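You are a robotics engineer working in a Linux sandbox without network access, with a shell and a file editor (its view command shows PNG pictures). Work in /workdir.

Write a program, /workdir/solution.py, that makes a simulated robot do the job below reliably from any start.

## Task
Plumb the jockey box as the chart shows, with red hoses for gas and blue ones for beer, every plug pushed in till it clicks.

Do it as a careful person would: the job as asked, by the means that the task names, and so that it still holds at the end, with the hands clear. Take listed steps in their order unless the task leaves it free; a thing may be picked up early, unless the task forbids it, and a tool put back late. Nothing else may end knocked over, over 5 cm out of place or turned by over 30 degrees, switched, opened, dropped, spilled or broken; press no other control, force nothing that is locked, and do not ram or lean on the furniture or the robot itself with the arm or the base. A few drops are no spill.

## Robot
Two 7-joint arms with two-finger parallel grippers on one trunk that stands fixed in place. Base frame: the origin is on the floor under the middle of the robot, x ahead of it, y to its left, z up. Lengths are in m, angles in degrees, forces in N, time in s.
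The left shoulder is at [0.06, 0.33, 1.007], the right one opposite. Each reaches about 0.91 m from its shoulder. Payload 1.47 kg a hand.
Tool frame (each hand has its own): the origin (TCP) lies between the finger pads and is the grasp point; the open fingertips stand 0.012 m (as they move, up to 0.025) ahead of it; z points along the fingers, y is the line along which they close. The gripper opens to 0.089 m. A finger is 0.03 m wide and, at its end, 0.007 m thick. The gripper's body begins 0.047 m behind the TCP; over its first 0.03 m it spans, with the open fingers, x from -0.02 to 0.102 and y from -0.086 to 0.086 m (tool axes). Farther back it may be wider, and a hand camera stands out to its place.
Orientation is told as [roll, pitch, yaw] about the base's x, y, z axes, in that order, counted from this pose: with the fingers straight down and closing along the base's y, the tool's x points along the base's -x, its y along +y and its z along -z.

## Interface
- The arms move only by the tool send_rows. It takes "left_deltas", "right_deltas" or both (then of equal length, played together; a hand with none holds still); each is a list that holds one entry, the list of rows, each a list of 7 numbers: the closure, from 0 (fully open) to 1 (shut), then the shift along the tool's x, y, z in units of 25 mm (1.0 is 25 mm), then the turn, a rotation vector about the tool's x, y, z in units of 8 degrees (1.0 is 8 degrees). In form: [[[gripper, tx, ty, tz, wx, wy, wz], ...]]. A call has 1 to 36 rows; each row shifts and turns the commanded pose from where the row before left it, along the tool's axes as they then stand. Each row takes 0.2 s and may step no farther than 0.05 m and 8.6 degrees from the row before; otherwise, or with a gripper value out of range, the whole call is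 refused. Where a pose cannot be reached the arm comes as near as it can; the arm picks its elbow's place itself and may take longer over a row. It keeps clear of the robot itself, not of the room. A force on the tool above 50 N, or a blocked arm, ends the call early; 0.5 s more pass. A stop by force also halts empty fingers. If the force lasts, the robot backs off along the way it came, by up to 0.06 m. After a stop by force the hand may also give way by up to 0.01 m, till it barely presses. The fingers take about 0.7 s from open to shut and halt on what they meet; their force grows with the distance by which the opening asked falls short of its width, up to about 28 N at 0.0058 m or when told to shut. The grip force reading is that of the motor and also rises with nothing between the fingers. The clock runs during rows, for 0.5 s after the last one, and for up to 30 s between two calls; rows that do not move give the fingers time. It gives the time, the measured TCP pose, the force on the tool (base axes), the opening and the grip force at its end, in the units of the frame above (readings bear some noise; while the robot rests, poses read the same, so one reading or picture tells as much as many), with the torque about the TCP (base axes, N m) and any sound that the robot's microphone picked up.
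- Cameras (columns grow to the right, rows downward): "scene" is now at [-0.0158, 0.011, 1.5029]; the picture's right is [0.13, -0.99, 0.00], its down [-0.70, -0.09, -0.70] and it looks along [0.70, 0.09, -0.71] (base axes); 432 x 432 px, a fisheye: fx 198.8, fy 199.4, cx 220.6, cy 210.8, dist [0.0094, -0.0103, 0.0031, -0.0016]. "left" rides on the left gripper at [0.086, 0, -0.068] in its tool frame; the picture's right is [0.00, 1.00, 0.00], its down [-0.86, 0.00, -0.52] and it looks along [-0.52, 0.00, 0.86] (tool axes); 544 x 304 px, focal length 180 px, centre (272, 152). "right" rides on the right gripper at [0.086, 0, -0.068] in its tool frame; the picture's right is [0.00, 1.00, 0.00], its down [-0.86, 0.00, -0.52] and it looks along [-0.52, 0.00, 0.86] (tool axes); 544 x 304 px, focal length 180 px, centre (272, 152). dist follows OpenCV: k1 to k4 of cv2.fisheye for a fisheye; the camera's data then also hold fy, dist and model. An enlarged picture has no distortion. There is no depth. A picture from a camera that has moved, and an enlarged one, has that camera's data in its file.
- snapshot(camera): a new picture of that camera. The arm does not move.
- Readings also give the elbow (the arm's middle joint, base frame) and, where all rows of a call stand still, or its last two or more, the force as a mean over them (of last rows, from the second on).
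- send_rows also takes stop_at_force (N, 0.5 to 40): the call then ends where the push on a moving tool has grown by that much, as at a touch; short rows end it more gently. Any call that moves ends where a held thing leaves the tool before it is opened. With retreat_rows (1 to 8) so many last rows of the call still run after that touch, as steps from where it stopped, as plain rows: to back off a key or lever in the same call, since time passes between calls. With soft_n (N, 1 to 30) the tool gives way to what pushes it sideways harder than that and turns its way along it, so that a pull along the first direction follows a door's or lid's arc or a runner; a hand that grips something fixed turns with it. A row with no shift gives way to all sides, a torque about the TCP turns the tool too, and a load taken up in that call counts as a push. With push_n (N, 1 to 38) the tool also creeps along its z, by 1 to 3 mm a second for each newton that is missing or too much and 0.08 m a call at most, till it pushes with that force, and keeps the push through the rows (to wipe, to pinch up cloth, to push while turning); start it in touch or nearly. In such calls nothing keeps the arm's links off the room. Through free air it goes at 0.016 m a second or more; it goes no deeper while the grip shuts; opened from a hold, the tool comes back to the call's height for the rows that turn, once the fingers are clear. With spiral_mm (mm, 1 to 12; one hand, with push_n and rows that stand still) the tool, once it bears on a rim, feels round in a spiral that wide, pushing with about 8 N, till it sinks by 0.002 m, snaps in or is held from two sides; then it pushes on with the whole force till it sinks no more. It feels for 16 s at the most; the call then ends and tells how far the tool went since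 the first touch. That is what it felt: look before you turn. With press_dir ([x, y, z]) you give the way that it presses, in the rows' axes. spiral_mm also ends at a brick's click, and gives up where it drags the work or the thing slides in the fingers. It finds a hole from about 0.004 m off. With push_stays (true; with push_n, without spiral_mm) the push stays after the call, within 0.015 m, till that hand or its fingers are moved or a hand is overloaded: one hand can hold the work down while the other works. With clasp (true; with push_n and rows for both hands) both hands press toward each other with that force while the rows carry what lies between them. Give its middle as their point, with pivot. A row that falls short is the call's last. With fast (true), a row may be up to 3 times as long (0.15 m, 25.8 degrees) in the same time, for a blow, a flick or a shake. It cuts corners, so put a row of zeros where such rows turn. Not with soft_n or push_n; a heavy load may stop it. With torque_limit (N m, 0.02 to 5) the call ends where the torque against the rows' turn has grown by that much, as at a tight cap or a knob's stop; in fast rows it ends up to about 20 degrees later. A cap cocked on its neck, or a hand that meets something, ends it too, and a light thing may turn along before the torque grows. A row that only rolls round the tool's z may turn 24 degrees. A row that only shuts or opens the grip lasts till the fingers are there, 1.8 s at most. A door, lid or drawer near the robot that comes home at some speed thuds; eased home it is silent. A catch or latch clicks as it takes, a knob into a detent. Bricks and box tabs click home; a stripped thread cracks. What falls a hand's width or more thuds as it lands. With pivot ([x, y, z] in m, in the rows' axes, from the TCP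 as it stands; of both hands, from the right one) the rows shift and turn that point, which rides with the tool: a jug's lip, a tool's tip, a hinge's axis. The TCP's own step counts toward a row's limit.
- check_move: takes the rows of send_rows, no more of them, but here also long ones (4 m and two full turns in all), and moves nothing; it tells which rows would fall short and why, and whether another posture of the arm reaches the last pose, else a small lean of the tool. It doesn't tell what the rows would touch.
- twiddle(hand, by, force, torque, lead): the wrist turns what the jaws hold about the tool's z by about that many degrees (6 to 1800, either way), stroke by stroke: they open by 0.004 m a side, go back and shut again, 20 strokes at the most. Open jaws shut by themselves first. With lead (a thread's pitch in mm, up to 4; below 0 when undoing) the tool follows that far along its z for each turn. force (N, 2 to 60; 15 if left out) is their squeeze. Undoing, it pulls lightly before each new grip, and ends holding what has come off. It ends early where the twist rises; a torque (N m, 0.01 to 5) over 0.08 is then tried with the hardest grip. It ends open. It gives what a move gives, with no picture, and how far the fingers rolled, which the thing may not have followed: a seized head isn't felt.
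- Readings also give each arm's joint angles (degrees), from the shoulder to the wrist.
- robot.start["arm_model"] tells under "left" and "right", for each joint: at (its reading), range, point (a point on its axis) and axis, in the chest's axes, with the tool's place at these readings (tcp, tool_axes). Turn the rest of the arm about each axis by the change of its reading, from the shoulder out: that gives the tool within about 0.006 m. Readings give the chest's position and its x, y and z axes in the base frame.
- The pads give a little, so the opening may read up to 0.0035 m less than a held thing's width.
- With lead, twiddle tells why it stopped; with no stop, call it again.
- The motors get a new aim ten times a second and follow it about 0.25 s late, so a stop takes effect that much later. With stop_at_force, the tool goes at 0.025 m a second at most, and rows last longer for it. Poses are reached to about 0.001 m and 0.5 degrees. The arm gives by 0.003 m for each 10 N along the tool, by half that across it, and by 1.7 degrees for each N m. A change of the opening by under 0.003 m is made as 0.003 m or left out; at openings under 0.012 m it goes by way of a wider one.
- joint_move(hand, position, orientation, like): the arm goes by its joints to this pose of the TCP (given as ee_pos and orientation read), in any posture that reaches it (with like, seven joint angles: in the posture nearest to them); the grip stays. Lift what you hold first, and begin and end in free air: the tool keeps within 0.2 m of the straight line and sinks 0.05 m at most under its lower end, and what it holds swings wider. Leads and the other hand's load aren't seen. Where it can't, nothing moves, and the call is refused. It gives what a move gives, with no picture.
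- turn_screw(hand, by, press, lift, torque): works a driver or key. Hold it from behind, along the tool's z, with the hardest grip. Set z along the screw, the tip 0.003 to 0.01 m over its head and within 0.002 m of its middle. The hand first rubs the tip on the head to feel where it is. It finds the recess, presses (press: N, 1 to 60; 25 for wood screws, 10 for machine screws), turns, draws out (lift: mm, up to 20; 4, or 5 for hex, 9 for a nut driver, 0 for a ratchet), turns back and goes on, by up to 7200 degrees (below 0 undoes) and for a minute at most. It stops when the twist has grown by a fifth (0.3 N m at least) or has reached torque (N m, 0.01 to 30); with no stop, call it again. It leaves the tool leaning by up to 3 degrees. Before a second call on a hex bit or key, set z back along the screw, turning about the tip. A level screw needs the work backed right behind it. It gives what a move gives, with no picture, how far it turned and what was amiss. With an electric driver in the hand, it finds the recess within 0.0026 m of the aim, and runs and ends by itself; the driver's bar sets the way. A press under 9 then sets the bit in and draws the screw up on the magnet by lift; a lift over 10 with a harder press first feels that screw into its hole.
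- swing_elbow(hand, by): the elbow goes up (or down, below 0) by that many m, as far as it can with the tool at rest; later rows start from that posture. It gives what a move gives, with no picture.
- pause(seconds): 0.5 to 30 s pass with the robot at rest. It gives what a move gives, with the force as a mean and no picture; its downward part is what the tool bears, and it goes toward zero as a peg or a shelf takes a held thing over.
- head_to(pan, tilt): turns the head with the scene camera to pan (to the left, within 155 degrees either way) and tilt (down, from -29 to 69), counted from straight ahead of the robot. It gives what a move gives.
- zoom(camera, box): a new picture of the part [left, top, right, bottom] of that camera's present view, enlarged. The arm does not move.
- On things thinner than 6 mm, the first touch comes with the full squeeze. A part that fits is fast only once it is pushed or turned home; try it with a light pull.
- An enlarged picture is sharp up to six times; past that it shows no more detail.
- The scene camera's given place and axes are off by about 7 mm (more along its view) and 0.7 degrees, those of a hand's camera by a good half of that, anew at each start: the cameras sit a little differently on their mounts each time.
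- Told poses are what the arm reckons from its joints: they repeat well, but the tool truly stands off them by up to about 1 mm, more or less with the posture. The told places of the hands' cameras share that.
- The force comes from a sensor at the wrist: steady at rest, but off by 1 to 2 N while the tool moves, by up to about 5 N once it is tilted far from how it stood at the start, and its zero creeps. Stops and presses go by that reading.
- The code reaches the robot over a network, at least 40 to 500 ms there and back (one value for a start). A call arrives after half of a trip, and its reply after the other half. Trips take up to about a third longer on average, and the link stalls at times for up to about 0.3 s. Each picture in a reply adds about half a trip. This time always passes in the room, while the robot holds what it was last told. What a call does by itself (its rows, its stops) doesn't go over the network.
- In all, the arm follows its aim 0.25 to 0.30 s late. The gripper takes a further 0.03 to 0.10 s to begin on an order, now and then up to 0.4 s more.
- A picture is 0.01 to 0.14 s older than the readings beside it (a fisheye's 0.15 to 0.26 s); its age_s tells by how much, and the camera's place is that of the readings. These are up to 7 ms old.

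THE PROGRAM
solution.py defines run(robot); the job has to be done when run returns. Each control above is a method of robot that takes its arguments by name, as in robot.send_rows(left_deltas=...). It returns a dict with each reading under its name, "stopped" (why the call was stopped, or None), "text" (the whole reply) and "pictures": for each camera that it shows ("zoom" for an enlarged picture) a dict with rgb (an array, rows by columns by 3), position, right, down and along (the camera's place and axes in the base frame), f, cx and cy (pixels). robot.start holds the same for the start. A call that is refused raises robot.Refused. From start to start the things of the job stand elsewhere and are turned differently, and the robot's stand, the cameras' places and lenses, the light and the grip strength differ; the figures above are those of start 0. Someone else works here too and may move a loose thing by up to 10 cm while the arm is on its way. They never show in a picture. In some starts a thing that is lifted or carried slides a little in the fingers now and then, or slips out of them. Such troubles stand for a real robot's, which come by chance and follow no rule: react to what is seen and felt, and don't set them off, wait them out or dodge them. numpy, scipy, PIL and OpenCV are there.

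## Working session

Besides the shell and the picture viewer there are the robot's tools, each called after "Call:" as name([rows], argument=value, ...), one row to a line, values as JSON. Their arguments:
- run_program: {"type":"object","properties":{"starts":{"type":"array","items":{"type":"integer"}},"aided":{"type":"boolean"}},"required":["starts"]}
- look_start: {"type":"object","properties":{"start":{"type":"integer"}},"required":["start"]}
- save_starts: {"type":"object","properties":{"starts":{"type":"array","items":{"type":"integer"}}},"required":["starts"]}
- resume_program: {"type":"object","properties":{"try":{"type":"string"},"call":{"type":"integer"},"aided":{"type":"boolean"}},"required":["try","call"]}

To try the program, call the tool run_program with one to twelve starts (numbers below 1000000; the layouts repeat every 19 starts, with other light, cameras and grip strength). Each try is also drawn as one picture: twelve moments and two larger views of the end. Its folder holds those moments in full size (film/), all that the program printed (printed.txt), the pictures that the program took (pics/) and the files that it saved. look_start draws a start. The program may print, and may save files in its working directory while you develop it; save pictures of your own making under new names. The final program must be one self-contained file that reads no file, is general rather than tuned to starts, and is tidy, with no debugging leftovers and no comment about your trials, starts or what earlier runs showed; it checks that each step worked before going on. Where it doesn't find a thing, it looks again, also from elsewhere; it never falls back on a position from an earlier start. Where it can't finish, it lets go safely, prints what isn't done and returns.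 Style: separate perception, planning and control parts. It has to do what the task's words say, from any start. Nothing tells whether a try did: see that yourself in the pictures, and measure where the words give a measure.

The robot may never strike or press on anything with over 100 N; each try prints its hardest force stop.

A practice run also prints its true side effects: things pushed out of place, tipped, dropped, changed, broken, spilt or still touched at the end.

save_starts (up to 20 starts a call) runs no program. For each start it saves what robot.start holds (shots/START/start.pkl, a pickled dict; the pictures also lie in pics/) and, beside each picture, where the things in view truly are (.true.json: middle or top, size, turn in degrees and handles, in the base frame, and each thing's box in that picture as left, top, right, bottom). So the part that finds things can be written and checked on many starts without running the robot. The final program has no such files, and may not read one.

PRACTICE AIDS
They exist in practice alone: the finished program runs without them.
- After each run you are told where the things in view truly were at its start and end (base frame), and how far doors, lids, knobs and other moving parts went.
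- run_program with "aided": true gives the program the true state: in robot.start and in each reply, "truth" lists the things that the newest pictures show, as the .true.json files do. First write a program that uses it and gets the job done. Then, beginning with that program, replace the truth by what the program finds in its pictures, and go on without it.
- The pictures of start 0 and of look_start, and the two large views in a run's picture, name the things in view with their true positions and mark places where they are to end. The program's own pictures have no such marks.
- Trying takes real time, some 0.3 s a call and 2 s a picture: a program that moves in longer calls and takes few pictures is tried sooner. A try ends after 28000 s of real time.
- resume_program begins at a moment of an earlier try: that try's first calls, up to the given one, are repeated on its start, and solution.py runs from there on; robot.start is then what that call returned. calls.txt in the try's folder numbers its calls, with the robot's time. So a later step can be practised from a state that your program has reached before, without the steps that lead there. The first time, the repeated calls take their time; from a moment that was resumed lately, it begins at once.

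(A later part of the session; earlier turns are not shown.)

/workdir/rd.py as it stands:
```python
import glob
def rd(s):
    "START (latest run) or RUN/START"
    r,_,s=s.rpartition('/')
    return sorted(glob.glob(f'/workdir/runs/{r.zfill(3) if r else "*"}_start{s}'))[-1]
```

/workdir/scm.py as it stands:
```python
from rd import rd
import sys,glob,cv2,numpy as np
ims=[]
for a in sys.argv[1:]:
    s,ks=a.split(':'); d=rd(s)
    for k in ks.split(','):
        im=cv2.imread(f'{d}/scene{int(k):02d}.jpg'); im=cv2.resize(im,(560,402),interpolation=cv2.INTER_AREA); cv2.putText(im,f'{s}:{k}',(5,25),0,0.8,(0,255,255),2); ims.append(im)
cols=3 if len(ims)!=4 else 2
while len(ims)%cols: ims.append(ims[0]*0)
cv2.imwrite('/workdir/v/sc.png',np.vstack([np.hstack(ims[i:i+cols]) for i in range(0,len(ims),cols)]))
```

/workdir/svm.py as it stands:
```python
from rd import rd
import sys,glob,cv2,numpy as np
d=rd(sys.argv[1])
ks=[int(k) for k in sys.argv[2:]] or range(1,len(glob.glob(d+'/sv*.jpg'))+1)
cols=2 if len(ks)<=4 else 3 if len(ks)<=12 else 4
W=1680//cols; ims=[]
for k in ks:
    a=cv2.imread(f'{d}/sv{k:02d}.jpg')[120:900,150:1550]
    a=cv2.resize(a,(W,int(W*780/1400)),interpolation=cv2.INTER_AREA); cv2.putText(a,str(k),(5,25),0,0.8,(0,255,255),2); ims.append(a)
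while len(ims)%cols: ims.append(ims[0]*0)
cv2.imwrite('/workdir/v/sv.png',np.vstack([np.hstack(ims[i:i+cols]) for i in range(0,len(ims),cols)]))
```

Call:
run_program(starts=[174,177,172,181,186,189,182,180])

```text
start 174: the program ran to its end; ended at 1407 s after 569 calls; force stops 0; side effects: none; picture: runs/036_start174/film.png
truly, at the start (base frame, m): blue hose middle [0.45, -0.151, 0.746]; blue hose plug middle [0.383, 0.187, 0.748], turned -166.0 degrees; blue hose plug middle [0.518, -0.488, 0.748], turned 10.0 degrees; red hose middle [0.48, -0.036, 0.749]; red hose plug middle [0.523, 0.29, 0.749], turned -113.0 degrees; red hose plug middle [0.54, -0.37, 0.748], turned -149.0 degrees; blue hose middle [0.466, 0.008, 0.744]; blue hose plug middle [0.463, 0.354, 0.748], turned -173.0 degrees; blue hose plug middle [0.467, -0.337, 0.748], turned -172.0 degrees; red hose middle [0.505, 0.041, 0.744]; red hose plug middle [0.508, 0.381, 0.748], turned 167.0 degrees; red hose plug middle [0.516, -0.301, 0.749], turned 6.0 degrees
truly, at the end (base frame, m): blue hose middle [0.533, 0.155, 0.839]; blue hose plug middle [0.656, 0.297, 0.917], turned -60.0 degrees; blue hose plug middle [0.602, -0.041, 0.8], turned -153.0 degrees; red hose middle [0.502, 0.295, 0.857]; red hose plug middle [0.664, 0.349, 0.917], turned -60.0 degrees; red hose plug middle [0.592, 0.181, 0.792], turned -97.0 degrees; blue hose middle [0.49, -0.229, 0.862]; blue hose plug middle [0.596, -0.111, 0.8], turned -82.0 degrees; blue hose plug middle [0.615, -0.351, 0.917], turned -120.0 degrees; red hose middle [0.552, -0.093, 0.84]; red hose plug middle [0.592, 0.117, 0.792], turned -54.0 degrees; red hose plug middle [0.615, -0.299, 0.917], turned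 -120.0 degrees
All four hoses are plugged in, each plug with a click.

start 177: the program ran to its end; ended at 1546 s after 666 calls; force stops 0; side effects: jockey blue hose a on the floor; jockey blue hose b on the floor; jockey red hose a on the floor; picture: runs/036_start177/film.png
truly, at the start (base frame, m): blue hose middle [0.57, -0.147, 0.744]; blue hose plug middle [0.561, 0.199, 0.748], turned -171.0 degrees; blue hose plug middle [0.582, -0.493, 0.748], turned 8.0 degrees; red hose middle [0.434, 0.03, 0.744]; red hose plug middle [0.397, 0.373, 0.748], turned 166.0 degrees; red hose plug middle [0.449, -0.313, 0.748], turned 137.0 degrees; blue hose middle [0.488, -0.118, 0.746]; blue hose plug middle [0.509, 0.227, 0.749], turned -95.0 degrees; blue hose plug middle [0.468, -0.463, 0.748], turned 44.0 degrees; red hose middle [0.517, 0.05, 0.744]; red hose plug middle [0.47, 0.392, 0.748], turned -160.0 degrees; red hose plug middle [0.562, -0.293, 0.748], turned -164.0 degrees
truly, at the end (base frame, m): blue hose middle [0.534, 0.134, 0.852]; blue hose plug middle [0.66, 0.302, 0.917], turned -59.0 degrees; blue hose plug middle [0.614, -0.058, 0.8], turned 124.0 degrees; red hose middle [0.556, -0.088, 0.863]; red hose plug middle [0.592, 0.124, 0.792], turned -14.0 degrees; red hose plug middle [0.665, -0.298, 0.917], turned -120.0 degrees; blue hose middle [0.389, 0.533, 0.036]; blue hose plug middle [0.307, 0.491, 0.014], turned -45.0 degrees; blue hose plug middle [0.233, 0.344, 0.009], turned 143.0 degrees; red hose middle [0.456, 0.112, 0.008]; red hose plug middle [0.467, -0.11, 0.008], turned 152.0 degrees; red hose plug middle [0.196, 0.137, 0.055], turned 34.0 degrees
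The jockey box is not fully plumbed: no plug is in the red stout socket of the regulator, the blue cider socket of the box, the blue cider socket of the keg, the red stout socket of the keg.

start 172: the program ran to its end; ended at 1304 s after 617 calls; force stops 0; side effects: jockey red hose a on the floor; jockey red hose b on the floor; picture: runs/036_start172/film.png
truly, at the start (base frame, m): blue hose middle [0.447, -0.043, 0.744]; blue hose plug middle [0.499, 0.298, 0.748], turned -174.0 degrees; blue hose plug middle [0.393, -0.384, 0.748], turned -172.0 degrees; red hose middle [0.457, 0.243, 0.744]; red hose plug middle [0.532, 0.582, 0.748], turned 152.0 degrees; red hose plug middle [0.392, -0.098, 0.748], turned 167.0 degrees; blue hose middle [0.365, 0.047, 0.744]; blue hose plug middle [0.419, 0.388, 0.748], turned 169.0 degrees; blue hose plug middle [0.308, -0.294, 0.748], turned 167.0 degrees; red hose middle [0.473, 0.157, 0.746]; red hose plug middle [0.447, 0.497, 0.748], turned -35.0 degrees; red hose plug middle [0.471, -0.182, 0.748], turned 174.0 degrees; small cider keg middle [0.576, -0.23, 0.823], turned -88.0 degrees; jockey box middle [0.731, 0.013, 0.874], turned -88.0 degrees
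truly, at the end (base frame, m): blue hose middle [0.441, -0.147, 0.851]; blue hose plug middle [0.549, -0.028, 0.8], turned 91.0 degrees; blue hose plug middle [0.577, -0.255, 0.917], turned -31.0 degrees; red hose middle [0.511, 0.007, 0.832]; red hose plug middle [0.538, 0.224, 0.792], turned 69.0 degrees; red hose plug middle [0.575, -0.203, 0.917], turned -120.0 degrees; blue hose middle [0.444, 0.228, 0.853]; blue hose plug middle [0.554, 0.401, 0.917], turned -60.0 degrees; blue hose plug middle [0.547, 0.042, 0.8], turned -113.0 degrees; red hose middle [0.282, 0.59, 0.007]; red hose plug middle [0.032, 0.532, 0.009], turned -90.0 degrees; red hose plug middle [0.193, 0.655, 0.008], turned -78.0 degrees
The jockey box is not fully plumbed: no plug is in the red stout socket of the regulator, the red stout socket of the keg.

start 181: the program ran to its end; ended at 1510 s after 597 calls; force stops 0; side effects: none; picture: runs/036_start181/film.png
truly, at the start (base frame, m): blue hose middle [0.28, -0.073, 0.744]; blue hose plug middle [0.272, 0.273, 0.748], turned 173.0 degrees; blue hose plug middle [0.286, -0.418, 0.748], turned 150.0 degrees; red hose middle [0.359, 0.052, 0.744]; red hose plug middle [0.388, 0.395, 0.748], turned 159.0 degrees; red hose plug middle [0.321, -0.291, 0.748], turned 60.0 degrees; blue hose middle [0.36, -0.239, 0.748]; blue hose plug middle [0.397, 0.071, 0.749], turned -120.0 degrees; blue hose plug middle [0.402, -0.566, 0.748], turned -14.0 degrees; red hose middle [0.399, 0.004, 0.748]; red hose plug middle [0.437, 0.345, 0.748], turned 159.0 degrees; red hose plug middle [0.301, -0.322, 0.75], turned -106.0 degrees; small cider keg middle [0.507, -0.426, 0.823], turned -90.0 degrees; jockey box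 middle [0.669, -0.201, 0.874], turned -92.0 degrees; twin gas regulator middle [0.578, 0.046, 0.873], turned -93.0 degrees; small stout keg middle [0.512, 0.222, 0.823], turned -92.0 degrees
truly, at the end (base frame, m): blue hose middle [0.377, -0.344, 0.86]; blue hose plug middle [0.485, -0.23, 0.8], turned -46.0 degrees; blue hose plug middle [0.507, -0.452, 0.917], turned -120.0 degrees; red hose middle [0.379, 0.196, 0.851]; red hose plug middle [0.513, 0.248, 0.917], turned -60.0 degrees; red hose plug middle [0.489, 0.082, 0.792], turned -94.0 degrees; blue hose middle [0.404, 0.047, 0.834]; blue hose plug middle [0.511, 0.196, 0.917], turned -59.0 degrees; blue hose plug middle [0.488, -0.16, 0.8], turned 96.0 degrees; red hose middle [0.443, -0.195, 0.836]; red hose plug middle [0.486, 0.018, 0.792], turned -84.0 degrees; red hose plug middle [0.507, -0.4, 0.917], turned -120.0 degrees
the plug has slipped in the fingers; trying again
All four hoses are plugged in, each plug with a click.

start 186: the program ran to its end; ended at 1935 s after 1093 calls; force stops 0; side effects: none; picture: runs/036_start186/film.png
truly, at the start (base frame, m): blue hose middle [0.326, -0.138, 0.745]; blue hose plug middle [0.295, 0.207, 0.748], turned 158.0 degrees; blue hose plug middle [0.368, -0.481, 0.749], turned -28.0 degrees; red hose middle [0.376, -0.032, 0.746]; red hose plug middle [0.359, 0.311, 0.748], turned -168.0 degrees; red hose plug middle [0.393, -0.375, 0.748], turned -3.0 degrees; blue hose middle [0.373, -0.239, 0.744]; blue hose plug middle [0.423, 0.1, 0.748], turned 158.0 degrees; blue hose plug middle [0.329, -0.579, 0.748], turned 175.0 degrees; red hose middle [0.467, 0.022, 0.744]; red hose plug middle [0.482, 0.367, 0.748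], turned 175.0 degrees; red hose plug middle [0.453, -0.324, 0.748], turned 175.0 degrees; twin gas regulator middle [0.608, 0.056, 0.873], turned -91.0 degrees; small stout keg middle [0.575, 0.226, 0.823], turned -91.0 degrees
truly, at the end (base frame, m): blue hose middle [0.434, -0.346, 0.861]; blue hose plug middle [0.503, -0.216, 0.8], turned -51.0 degrees; blue hose plug middle [0.585, -0.437, 0.917], turned -120.0 degrees; red hose middle [0.472, -0.18, 0.857]; red hose plug middle [0.517, 0.025, 0.792], turned -31.0 degrees; red hose plug middle [0.581, -0.385, 0.917], turned -119.0 degrees; blue hose middle [0.447, 0.05, 0.834]; blue hose plug middle [0.574, 0.2, 0.917], turned -60.0 degrees; blue hose plug middle [0.502, -0.146, 0.8], turned -53.0 degrees; red hose middle [0.428, 0.189, 0.846]; red hose plug middle [0.575, 0.252, 0.917], turned -60.0 degrees; red hose plug middle [0.517, 0.089, 0.792], turned -91.0 degrees
the right hand was stopped on its way; trying again
the right hand was stopped on its way; trying again
the left hand was stopped on its way; trying again
All four hoses are plugged in, each plug with a click.

start 189: the program ran to its end; ended at 1531 s after 610 calls; force stops 0; side effects: none; picture: runs/036_start189/film.png
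truly, at the start (base frame, m): blue hose middle [0.297, 0.017, 0.744]; blue hose plug middle [0.288, 0.363, 0.748], turned 180.0 degrees; blue hose plug middle [0.303, -0.328, 0.748], turned 177.0 degrees; red hose middle [0.361, 0.264, 0.746]; red hose plug middle [0.388, 0.609, 0.748], turned 148.0 degrees; red hose plug middle [0.355, -0.082, 0.748], turned -151.0 degrees; blue hose middle [0.349, 0.061, 0.744]; blue hose plug middle [0.345, 0.407, 0.748], turned 170.0 degrees; blue hose plug middle [0.351, -0.284, 0.748], turned -173.0 degrees; red hose middle [0.403, 0.089, 0.744]; red hose plug middle [0.391, 0.432, 0.748], turned 119.0 degrees; red hose plug middle [0.408, -0.255, 0.748], turned 174.0 degrees; twin gas regulator middle [0.575, 0.25, 0.873], turned -85.0 degrees; small stout keg middle [0.515, 0.422, 0.823], turned -91.0 degrees
truly, at the end (base frame, m): blue hose middle [0.402, -0.136, 0.862]; blue hose plug middle [0.524, -0.023, 0.8], turned -36.0 degrees; blue hose plug middle [0.517, -0.26, 0.917], turned -120.0 degrees; red hose middle [0.367, 0.375, 0.861]; red hose plug middle [0.516, 0.448, 0.917], turned -60.0 degrees; red hose plug middle [0.482, 0.274, 0.792], turned 95.0 degrees; blue hose middle [0.424, 0.237, 0.839]; blue hose plug middle [0.515, 0.396, 0.917], turned -60.0 degrees; blue hose plug middle [0.526, 0.047, 0.8], turned -126.0 degrees; red hose middle [0.462, -0.006, 0.838]; red hose plug middle [0.488, 0.21, 0.792], turned -5.0 degrees; red hose plug middle [0.522, -0.208, 0.917], turned -120.0 degrees
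the hose could not be lifted; trying again
the hose could not be lifted; trying again
All four hoses are plugged in, each plug with a click.

start 182: the program ran to its end; ended at 2510 s after 1055 calls; force stops 0; side effects: none; picture: runs/036_start182/film.png
truly, at the start (base frame, m): blue hose middle [0.295, -0.036, 0.744]; blue hose plug middle [0.287, 0.31, 0.748], turned 165.0 degrees; blue hose plug middle [0.309, -0.382, 0.748], turned 154.0 degrees; red hose middle [0.353, 0.048, 0.746]; red hose plug middle [0.339, 0.385, 0.748], turned 160.0 degrees; red hose plug middle [0.317, -0.282, 0.748], turned 48.0 degrees; blue hose middle [0.333, -0.136, 0.748]; blue hose plug middle [0.358, 0.198, 0.748], turned 145.0 degrees; blue hose plug middle [0.353, -0.475, 0.748], turned 2.0 degrees; red hose middle [0.404, 0.047, 0.744]; red hose plug middle [0.419, 0.392, 0.748], turned 175.0 degrees; red hose plug middle [0.389, -0.299, 0.748], turned 173.0 degrees; small cider keg middle [0.53, -0.325, 0.823], turned -83.0 degrees; jockey box middle [0.673, -0.087, 0.874], turned -94.0 degrees; twin gas regulator middle [0.578, 0.152, 0.873], turned -90.0 degrees
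truly, at the end (base frame, m): blue hose middle [0.395, -0.233, 0.864]; blue hose plug middle [0.489, -0.11, 0.8], turned -65.0 degrees; blue hose plug middle [0.533, -0.35, 0.917], turned -120.0 degrees; red hose middle [0.426, -0.101, 0.839]; red hose plug middle [0.488, 0.12, 0.792], turned -149.0 degrees; red hose plug middle [0.527, -0.299, 0.917], turned 60.0 degrees; blue hose middle [0.426, 0.154, 0.835]; blue hose plug middle [0.541, 0.316, 0.917], turned -60.0 degrees; blue hose plug middle [0.493, -0.04, 0.8], turned 177.0 degrees; red hose middle [0.386, 0.306, 0.848]; red hose plug middle [0.528, 0.366, 0.917], turned -60.0 degrees; red hose plug middle [0.488, 0.184, 0.792], turned -125.0 degrees
the left hand was stopped on its way; trying again
All four hoses are plugged in, each plug with a click.

start 180: the program ran to its end; ended at 1311 s after 516 calls; force stops 0; side effects: none; picture: runs/036_start180/film.png
truly, at the start (base frame, m): blue hose middle [0.262, -0.126, 0.744]; blue hose plug middle [0.283, 0.219, 0.748], turned 175.0 degrees; blue hose plug middle [0.24, -0.47, 0.748], turned 173.0 degrees; red hose middle [0.325, 0.025, 0.744]; red hose plug middle [0.318, 0.371, 0.748], turned 179.0 degrees; red hose plug middle [0.332, -0.32, 0.748], turned 179.0 degrees; blue hose middle [0.379, -0.092, 0.744]; blue hose plug middle [0.358, 0.253, 0.748], turned -166.0 degrees; blue hose plug middle [0.4, -0.436, 0.748], turned -155.0 degrees; red hose middle [0.431, 0.028, 0.744]; red hose plug middle [0.411, 0.368, 0.748], turned 179.0 degrees; red hose plug middle [0.46, -0.312, 0.748], turned 128.0 degrees; twin gas regulator middle [0.604, 0.111, 0.873], turned -88.0 degrees; small stout keg middle [0.543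, 0.289, 0.823], turned -85.0 degrees; jockey box middle [0.656, -0.139, 0.874], turned -94.0 degrees
truly, at the end (base frame, m): blue hose middle [0.421, 0.1, 0.845]; blue hose plug middle [0.546, 0.262, 0.917], turned -21.0 degrees; blue hose plug middle [0.476, -0.091, 0.8], turned 173.0 degrees; red hose middle [0.411, 0.276, 0.818]; red hose plug middle [0.541, 0.315, 0.917], turned -61.0 degrees; red hose plug middle [0.512, 0.14, 0.792], turned -109.0 degrees; blue hose middle [0.387, -0.287, 0.861]; blue hose plug middle [0.471, -0.161, 0.8], turned -53.0 degrees; blue hose plug middle [0.527, -0.4, 0.917], turned -121.0 degrees; red hose middle [0.447, -0.133, 0.859]; red hose plug middle [0.515, 0.076, 0.792], turned -26.0 degrees; red hose plug middle [0.529, -0.349, 0.917], turned -120.0 degrees
All four hoses are plugged in, each plug with a click.
```

```bash
cd /workdir; cp -r src src_v7; python sm.py 177 172 186 182 174 181 189 180 2>&1 | cut -c1-200; python svm.py 177 1 2 3 4 5 6 7 8 9 10 11 12 && cp v/sv.png v/b.png;  python svm.py 172 1 2 3 4 5 6 7 8 9 10 11 && cp v/sv.png v/c.png
```

```text
== 036_start177
 S1@67 L b(.56,.19,92,r-24 TIP HI) o27>(.53,.55,93)
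 S2@118 L r(.47,.38,98)>(.39,.19,93) & R r(.56,-.28,-83,r24) o27>(.42,-.49,-87)
 S3@178 L b(.47,.10,74)>(.41,.55,99) & R b(.49,-.54,-92)>(.52,-.13,-81)
 S4@233 NONE L b(.53,.54,93)>(.39,.16,93) & R b(.57,-.13,-85,r17) o27>(.42,-.52,-87)
 S5@292 NONE L r hose.26(.36,.22,179 HI) o26>(.40,.28,94)
 S6@325 NONE L b(.44,.59,85)>(.47,.25,93) & R b(.47,-.05,-59,r-17) o27>(.51,-.43,-87)
 S7@385 NONE R b(.51,-.43,-93)>(.58,-.49,-79)
 S8@419 NONE L b(.47,.18,89)>(.42,.53,99)
 S9@453 R b(.41,-.52,-70)>box-stout & L b(.39,.15,96)>keg-stout@120 P5+ P7+
 S10@530 L r(.39,.40,96)>reg-cider & R r(.39,-.21,-126)>keg-cider@-120 P5+ P7+
 S11@607 !NOPLAN!
 S12@619 !NOPLAN!
 S13@631 !NOPLAN!
 S14@643 !NOPLAN!
 S15@655 !NOPLAN!
 S16@667
== 036_start172
 S1@67 R r(.39,-.09,-91 TIP)>(.33,-.37,-102)
 S2@115 L r(.44,.48,92,r-17) o27>(.35,.58,87) & R r(.47,-.17,-98,r17) o27>(.31,-.10,-93)
 S3@182 L b hose.04(.50,.24,78,r-11 HI) o18>(.28,.48,97)
 S4@217 L b(.28,.53,100)>(.30,.49,90) & R b(.41,-.14,-73,r-17) o27>(.30,-.19,-90)
 S5@279 L r(.47,.29,82)>reg-cider & R r(.33,-.37,-102)>keg-cider@-120 m2.2 P8+ P5+
 S6@364 R b(.31,-.29,-99)>box-stout & L b(.42,.38,81)>keg-stout@120 P5+ P5+
 S7@442 L b(.29,.48,92)>box-cider & R b(.30,-.19,-92)>keg-cider@-120 P7+ P6+
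 S8@523 L r(.34,.57,92)>(.33,.65,89)
 S9@558 !NOPLAN!
 S10@570 !NOPLAN!
 S11@582 !NOPLAN!
 S12@594 !NOPLAN!
 S13@606 !NOPLAN!
 S14@618
== 036_start186
 S1@64 L r(.48,.36,88)>(.28,.10,90) & R r(.45,-.31,-93,r9) o27>(.28,-.58,-90)
 S2@119 L r(.36,.30,93)>(.46,.37,87) & R r(.39,-.36,-91,r-17) o27>(.42,-.31,-93)
 S3@178 L b(.30,.20,100)>(.32,.29,92)
 S4@211 L r(.46,.36,92)>reg-cider & R r(.42,-.31,-92)>keg-cider@-120 P5+ P4+
 S5@285 R b(.33,-.57,-98)>(.45,-.57,-79)
 S6@317 R r(.28,-.58,-90 HI)>(.32,-.59,-87)
 S7@350 L b(.32,.29,92)>(.32,.45,92)
 S8@384 R b(.44,-.56,-73)>box-stout & L b(.42,.10,80)>keg-stout@120 P7+xx P5+
 S9@462 R r(.32,-.58,-87)>reg-stout & L r(.28,.09,94)>keg-stout@120 P6+ h0.35 [ 0.3 0.3 -2.1] -6.9 P5+
 S10@537xxxxxxxxxxxxxxxxxxxxxxxxxxxxxxxxxxxxxxxxxxxxxxxxxxxxxxxxxxxxxxxxxxxxxxxxxxxxxxxxxxxxxxxxxxxxxxxxxxxxxxxxxxxxxx !NOPLAN!
 S11@659 NONExxxxxxxxxxxxxxxxxxxxxxxxxxxxxxxxxxxxxxxxxxxxxxxxxxxxxxxxxxxxxxxxxxxxxxxxxxxxxxxxxxxxxxxxxxxxxxxxxxxxxxxxxxxxxxx !NOPLAN!
 S12@782 NONE R b hose.04(.43,.05,-29) o26>(.36,-.30,-78) !right hand was stopped on its way! s24
 S13@808 NONE R b hose.04(.43,.05,-30) o26>(.36,-.26,-77) !right hand was stopped on its way! s25
 S14@834 NONE L b hose.15(.35,.11,308) o26>(.34,-.16,283) !left hand was stopped on its way! s27
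 S15@870 NONE !NOPLAN!
 S16@882 NONExxxxxxxxxxxxxxxxxxxxxxxxxxxxxx L b hose.13(.30,.51,286 flip) o26>(.63,.35,241)
 S17@945 R b hose.06(.38,.04,-76) o26>(.34,-.51,-110)
 S18@978 L b hose.04(.40,.05,73) o26>(.31,.36,92)
 S19@1014 L b(.30,.41,95)>box-cider & R b(.34,-.26,-89)>keg-cider@-120 P8+ P7+
 S20@1094
== 036_start182
 S1@67 L b(.36,.19,76)>(.26,.19,90) & R b(.35,-.47,-91)>(.26,-.49,-90)
 S2@122 L r(.29,.36,94)>(.30,.22,96) & R r(.32,-.31,-76,r-17) o27>(.37,-.46,-84)
 S3@181 L b(.26,.16,112,r-17) o27>(.26,.13,90) & R b(.26,-.49,-92)>(.26,-.55,-90)
 S4@242 L r(.30,.17,78,r17) o27>(.30,.22,96) & R r(.37,-.47,-61)>(.37,-.46,-84)
 S5@302 L b(.25,.13,117,r-17) o27>(.26,.16,90) & R b(.26,-.51,-91)>(.26,-.52,-90)
 S6@363 L r(.30,.22,87) o23>(.30,.22,96) & R r(.35,-.43,-68)>(.37,-.46,-84)
 S7@417 L b(.26,.14,117,r-17) o27>(.29,.49,88)
 S8@455 NONE L r(.42,.38,88,r-17) o27>(.26,.19,90) & R r(.39,-.29,-93)>(.26,-.49,-90)
 S9@516 NONE R b(.31,-.37,-86)>(.43,-.57,-78)
 S10@550 NONE R b(.43,-.57,-76)>box-stout & L b(.29,.09,101) o27>keg-stout@120 !left hand was stopped on its way! s26
 S11@595 R b(.31,-.20,-96,r17) o27>(.30,-.25,-89)
 S12@636 R b(.30,-.24,-89)>box-stout & L b(.28,.43,95)>keg-stout@120 P5+ P5+
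 S13@712 L b(.28,.09,282 flip) o23>(.30,.13,270) & R b(.43,-.57,-75)>(.30,-.55,-90)
 S14@769 L r(.30,.22,112)>reg-cider & R r(.36,-.44,-97)>keg-cider@-120 P8+ P5+
 S15@847 L b(.29,.12,94)>(.31,.34,90) & R b(.29,-.55,-90)>(.31,-.34,-90)
 S16@903 L b(.31,.33,94)>box-cider & R b(.31,-.34,-89)>keg-cider@-120 P7+ P4+
 S17@979 R r(.26,-.49,-90)>reg-stout & L r(.26,.18,94)>keg-stout@120 P8+ P5+
 S18@1056
== 036_start174
 S1@67 L r(.50,.37,81)>(.37,.55,103)
 S2@101 L r(.52,.31,67 HI)>(.43,.47,98)
 S3@135 R b(.47,-.33,-88)>(.40,-.35,-99)
 S4@169 L r(.43,.46,99)>(.34,.13,93) & R r(.52,-.21,-83)>(.37,-.55,-87)
 S5@225 L r(.37,.54,104)>reg-cider & R r(.50,-.12,-79)>keg-cider@-120 P7+ P6+
 S6@302 L b(.46,.33,91)>(.44,.41,90)
 S7@335 R b(.52,-.48,-72)>box-stout & L b(.38,.18,102)>keg-stout@120 P5+ P6+
 S8@412 L b(.44,.40,91)>box-cider & R b(.41,-.27,-91)>keg-cider@-120 P6+ P7+
 S9@491 R r(.37,-.55,-87)>reg-stout & L r(.34,.12,95)>keg-stout@120 P8+ P7+
 S10@570
== 036_start181
 S1@67 L r(.44,.34,268 flip HI)>(.25,.49,273)
 S2@101 L r(.39,.39,86)>(.25,.13,90) & R r(.33,-.28,-96)>(.25,-.55,-90)
 S3@154 L r(.25,.49,94)>(.27,.46,96) & R r(.31,-.19,-78,r-17) o27>(.34,-.22,-84)
 S4@213 R b(.39,-.52,-86,r9) o27>box-stout & L b(.38,.15,92)>keg-stout@120 h0.19 [ 0.5 0.4 -0.5] -1.2 P5+ P6+
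 S5@288 R b(.28,-.41,-87 HI)>(.30,-.47,-88)
 S6@320 L r(.28,.45,100)>reg-cider & R r(.34,-.22,-83)>keg-cider@-120 P8+ P4+
 S7@395 L b(.27,.21,96)>box-cider & R b(.30,-.46,-87)>keg-cider@-120 h0.23 [0.3 0.2 0.5] 0.8 P7+ P5+
 S8@470 R r(.25,-.55,-89)>reg-stout & L r(.25,.12,94)>keg-stout@120 h0.31 [-0.1 -0.3 -1.7] -10.2 !plug has slipped in fingers! s21
 S9@524 R r(.24,-.55,-86)>reg-stout@17 & L r(.25,.13,95)>keg-stout@120 P6+ P5+
 S10@598
== 036_start189
 S1@67 L r(.39,.42,90,r-17) o23>(.24,.49,93) & R r(.41,-.25,-89,r24) o27>(.28,-.19,-87) !hose could not be lifted! s01
 S2@130 L r(.38,.60,88)>(.24,.49,93) & R r(.35,-.07,-79,r17) o27>(.28,-.19,-87)
 S3@188 L r(.38,.43,91,r-9) o27>(.37,.52,93) & R r(.40,-.25,-269,r-17 flip) o27>(.41,-.16,-267)x
 S4@255 L r(.37,.52,97)>reg-cider & R r(.40,-.16,-86)>keg-cider@-120 P6+ P6+
 S5@333 R b(.35,-.28,-89)>box-stout & L b(.34,.40,91)>keg-stout@120 P5+ P4+
 S6@408 L b(.28,.36,87)>box-cider & R b(.30,-.32,-89)>keg-cider@-120 P7+ P4+
 S7@483 R r(.27,-.19,-83,r9) o27>reg-stout & L r(.24,.48,97)>keg-stout@120 !hose could not be lifted! s17
 S8@534 R r(.27,-.19,-84,r9) o27>reg-stout & L r(.25,.48,89)>keg-stout@120 P8+ P5+
 S9@611
== 036_start180
 S1@67 L b(.36,.24,94)>(.28,.07,93) & R b(.40,-.43,-264 flip)>(.31,-.61,-267)
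 S2@122 L r(.41,.36,90 HI)>(.24,.53,104)
 S3@155 L b(.28,.21,83) o27>(.26,.16,90) & R b(.24,-.46,-94)>(.26,-.52,-90)
 S4@209 L r(.24,.53,105)>reg-cider & R r(.41,-.12,-72)>keg-cider@-120 P5+ P5+
 S5@284 R r(.33,-.31,-89)>reg-stout & L r(.32,.36,92)>keg-stout@120 P8+ P4+
 S6@363 R b(.26,-.52,-89)>box-stout & L b(.24,.16,101)>keg-stout@160 P5+ P7+
 S7@439 L b(.28,.07,96)>box-cider & R b(.31,-.61,-86)>keg-cider@-120 P7+ P7+
 S8@517
```

View /workdir/v/b.png

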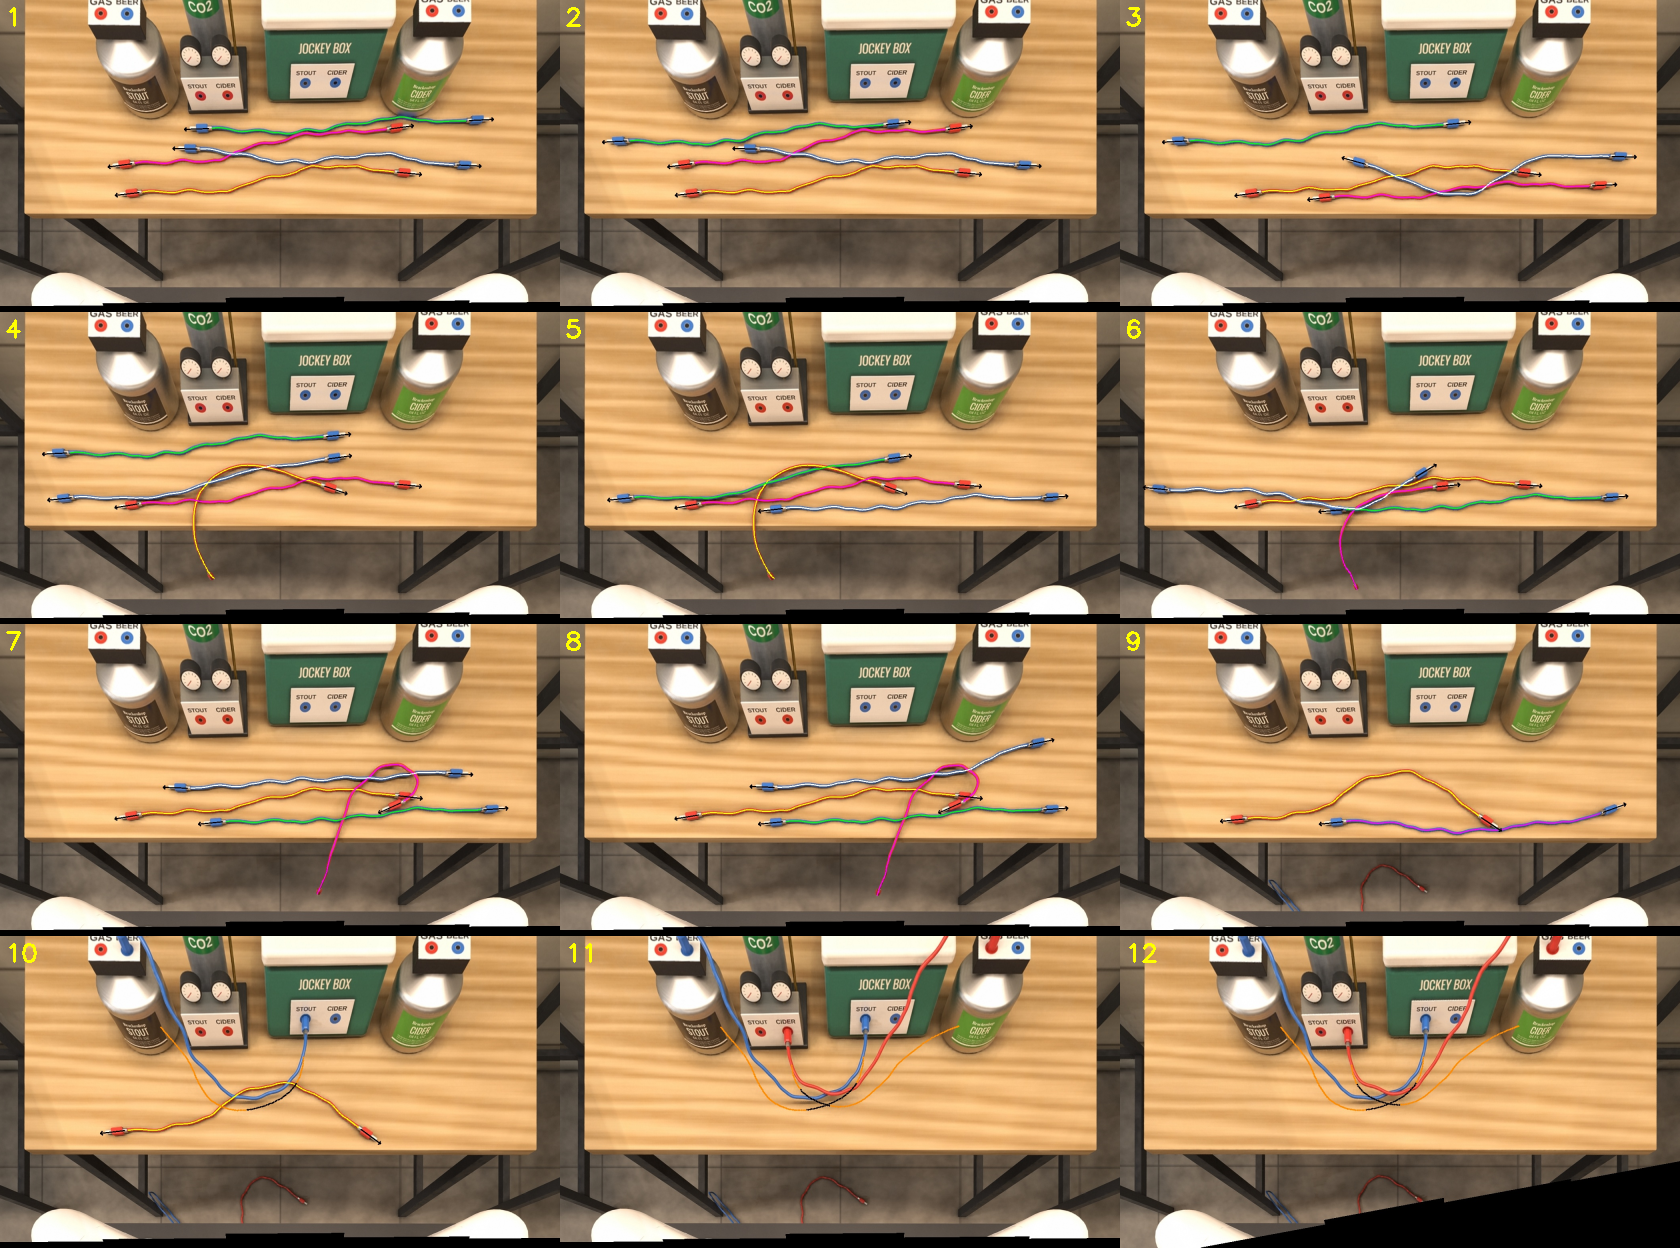

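View /workdir/v/c.png

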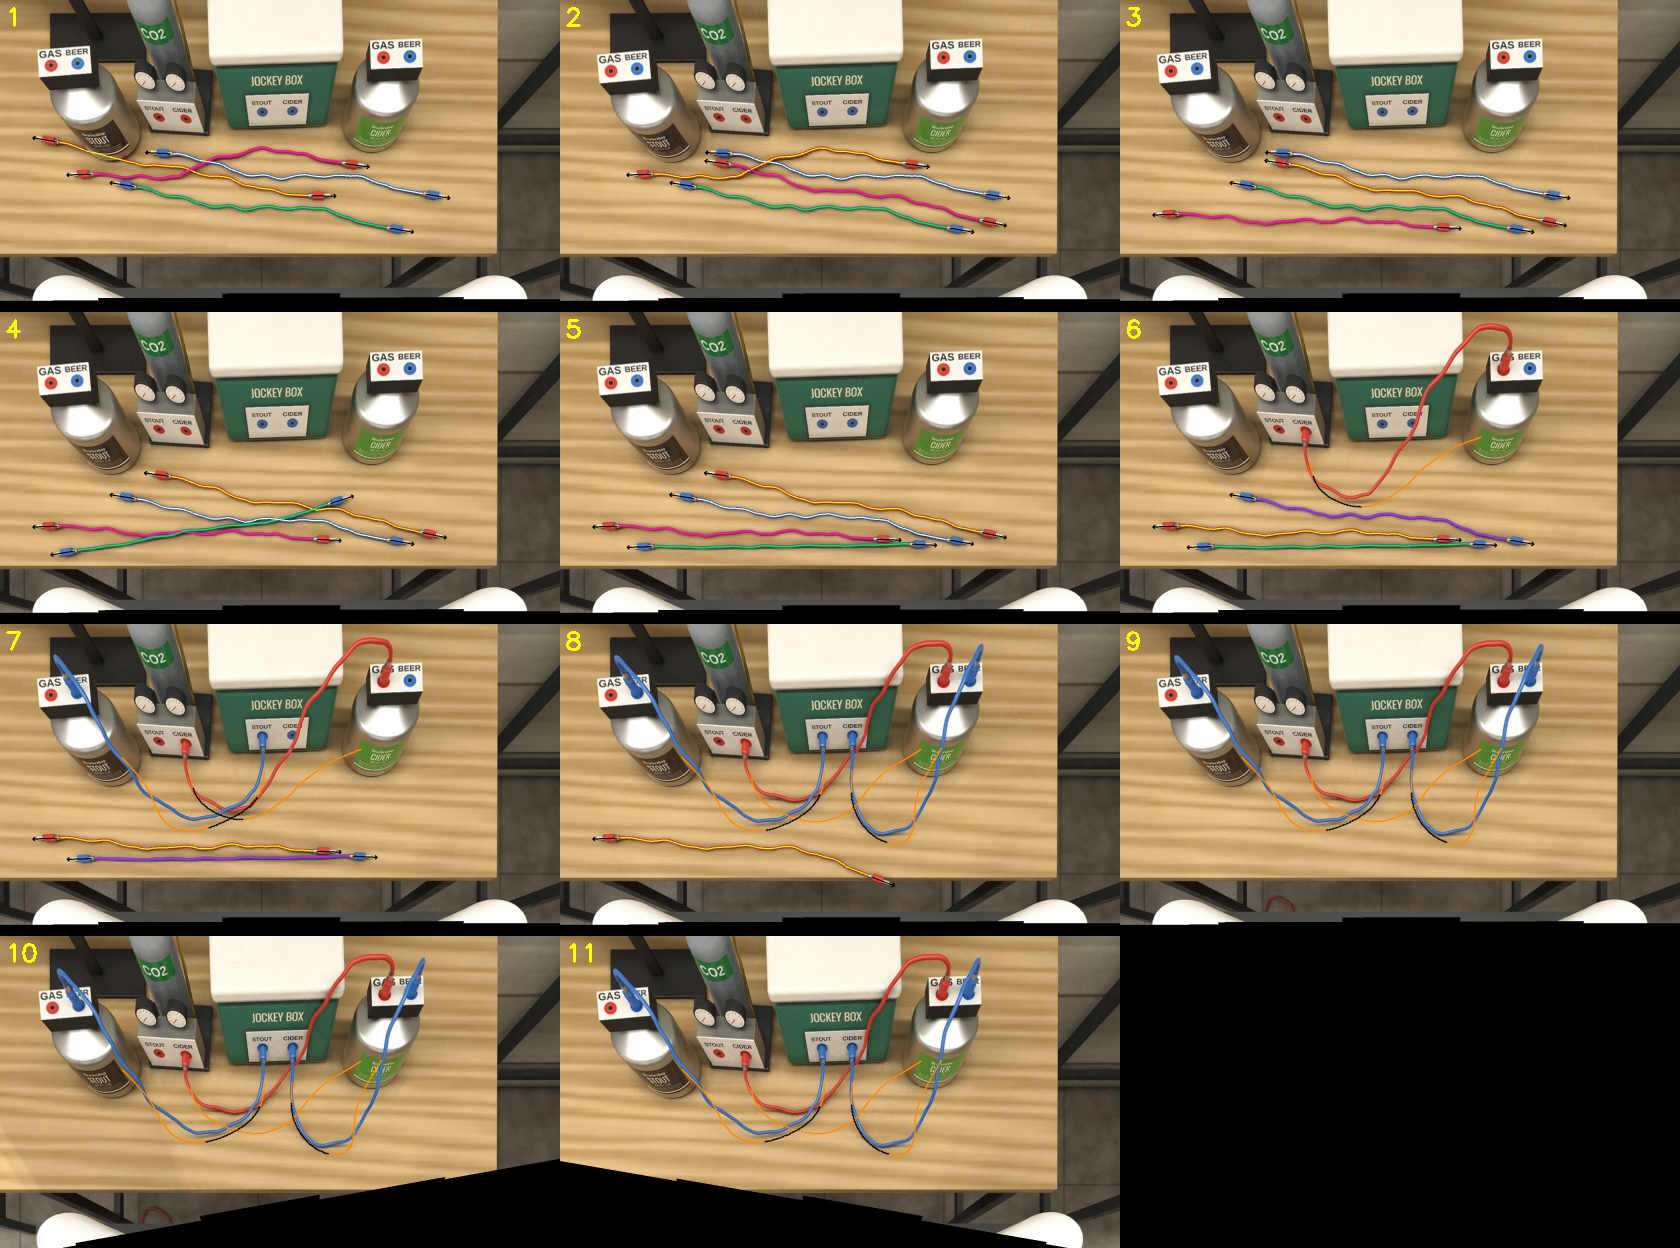

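```bash
cd /workdir && grep "scene[0-9]\|SURVEY" runs/036_start172/log.txt | cut -c1-22 | tr '\n' ' '; echo; grep "scene[0-9]\|SURVEY" runs/036_start177/log.txt | cut -c1-22 | tr '\n' ' '; python scm.py 172:17,18,19,20,21 177:4,5,7,8
```

```text
SURVEY 1 call 67 {} ['    scene01 call 85    scene02 call 91    scene03 call 100 SURVEY 2 call 115 {} [    scene04 call 156    scene05 call 159    scene06 call 167 SURVEY 3 call 182 {} [    scene07 call 199    scene08 call 202 SURVEY 4 call 217 {} [    scene09 call 253    scene10 call 256    scene11 call 264 SURVEY 5 call 279 {} [    scene12 call 311    scene13 call 331    scene14 call 349 SURVEY 6 call 364 {} [    scene15 call 396    scene16 call 409    scene17 call 427 SURVEY 7 call 442 {} [    scene18 call 474    scene19 call 489    scene20 call 508 SURVEY 8 call 523 {} [    scene21 call 540    scene22 call 543 SURVEY 9 call 558 {} [ SURVEY 10 call 570 {}  SURVEY 11 call 582 {}  SURVEY 12 call 594 {}  SURVEY 13 call 606 {}  SURVEY 14 call 618 {}  
SURVEY 1 call 67 {} ['    scene01 call 88    scene02 call 94    scene03 call 103 SURVEY 2 call 118 {} [    scene04 call 152    scene05 call 155    scene06 call 163 SURVEY 3 call 178 {} [    scene07 call 207    scene08 call 210    scene09 call 218 SURVEY 4 call 233 {} [    scene10 call 266    scene11 call 269    scene12 call 277 SURVEY 5 call 292 {} [    scene13 call 307    scene14 call 310 SURVEY 6 call 325 {} [    scene15 call 359    scene16 call 362    scene17 call 370 SURVEY 7 call 385 {} [    scene18 call 401    scene19 call 404 SURVEY 8 call 419 {} [    scene20 call 435    scene21 call 438 SURVEY 9 call 453 {} [    scene22 call 482    scene23 call 495    scene24 call 515 SURVEY 10 call 530 {}     scene25 call 559    scene26 call 572    scene27 call 592 SURVEY 11 call 607 {}  SURVEY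 12 call 619 {}  SURVEY 13 call 631 {}  SURVEY 14 call 643 {}  SURVEY 15 call 655 {}  SURVEY 16 call 667 {}  
```

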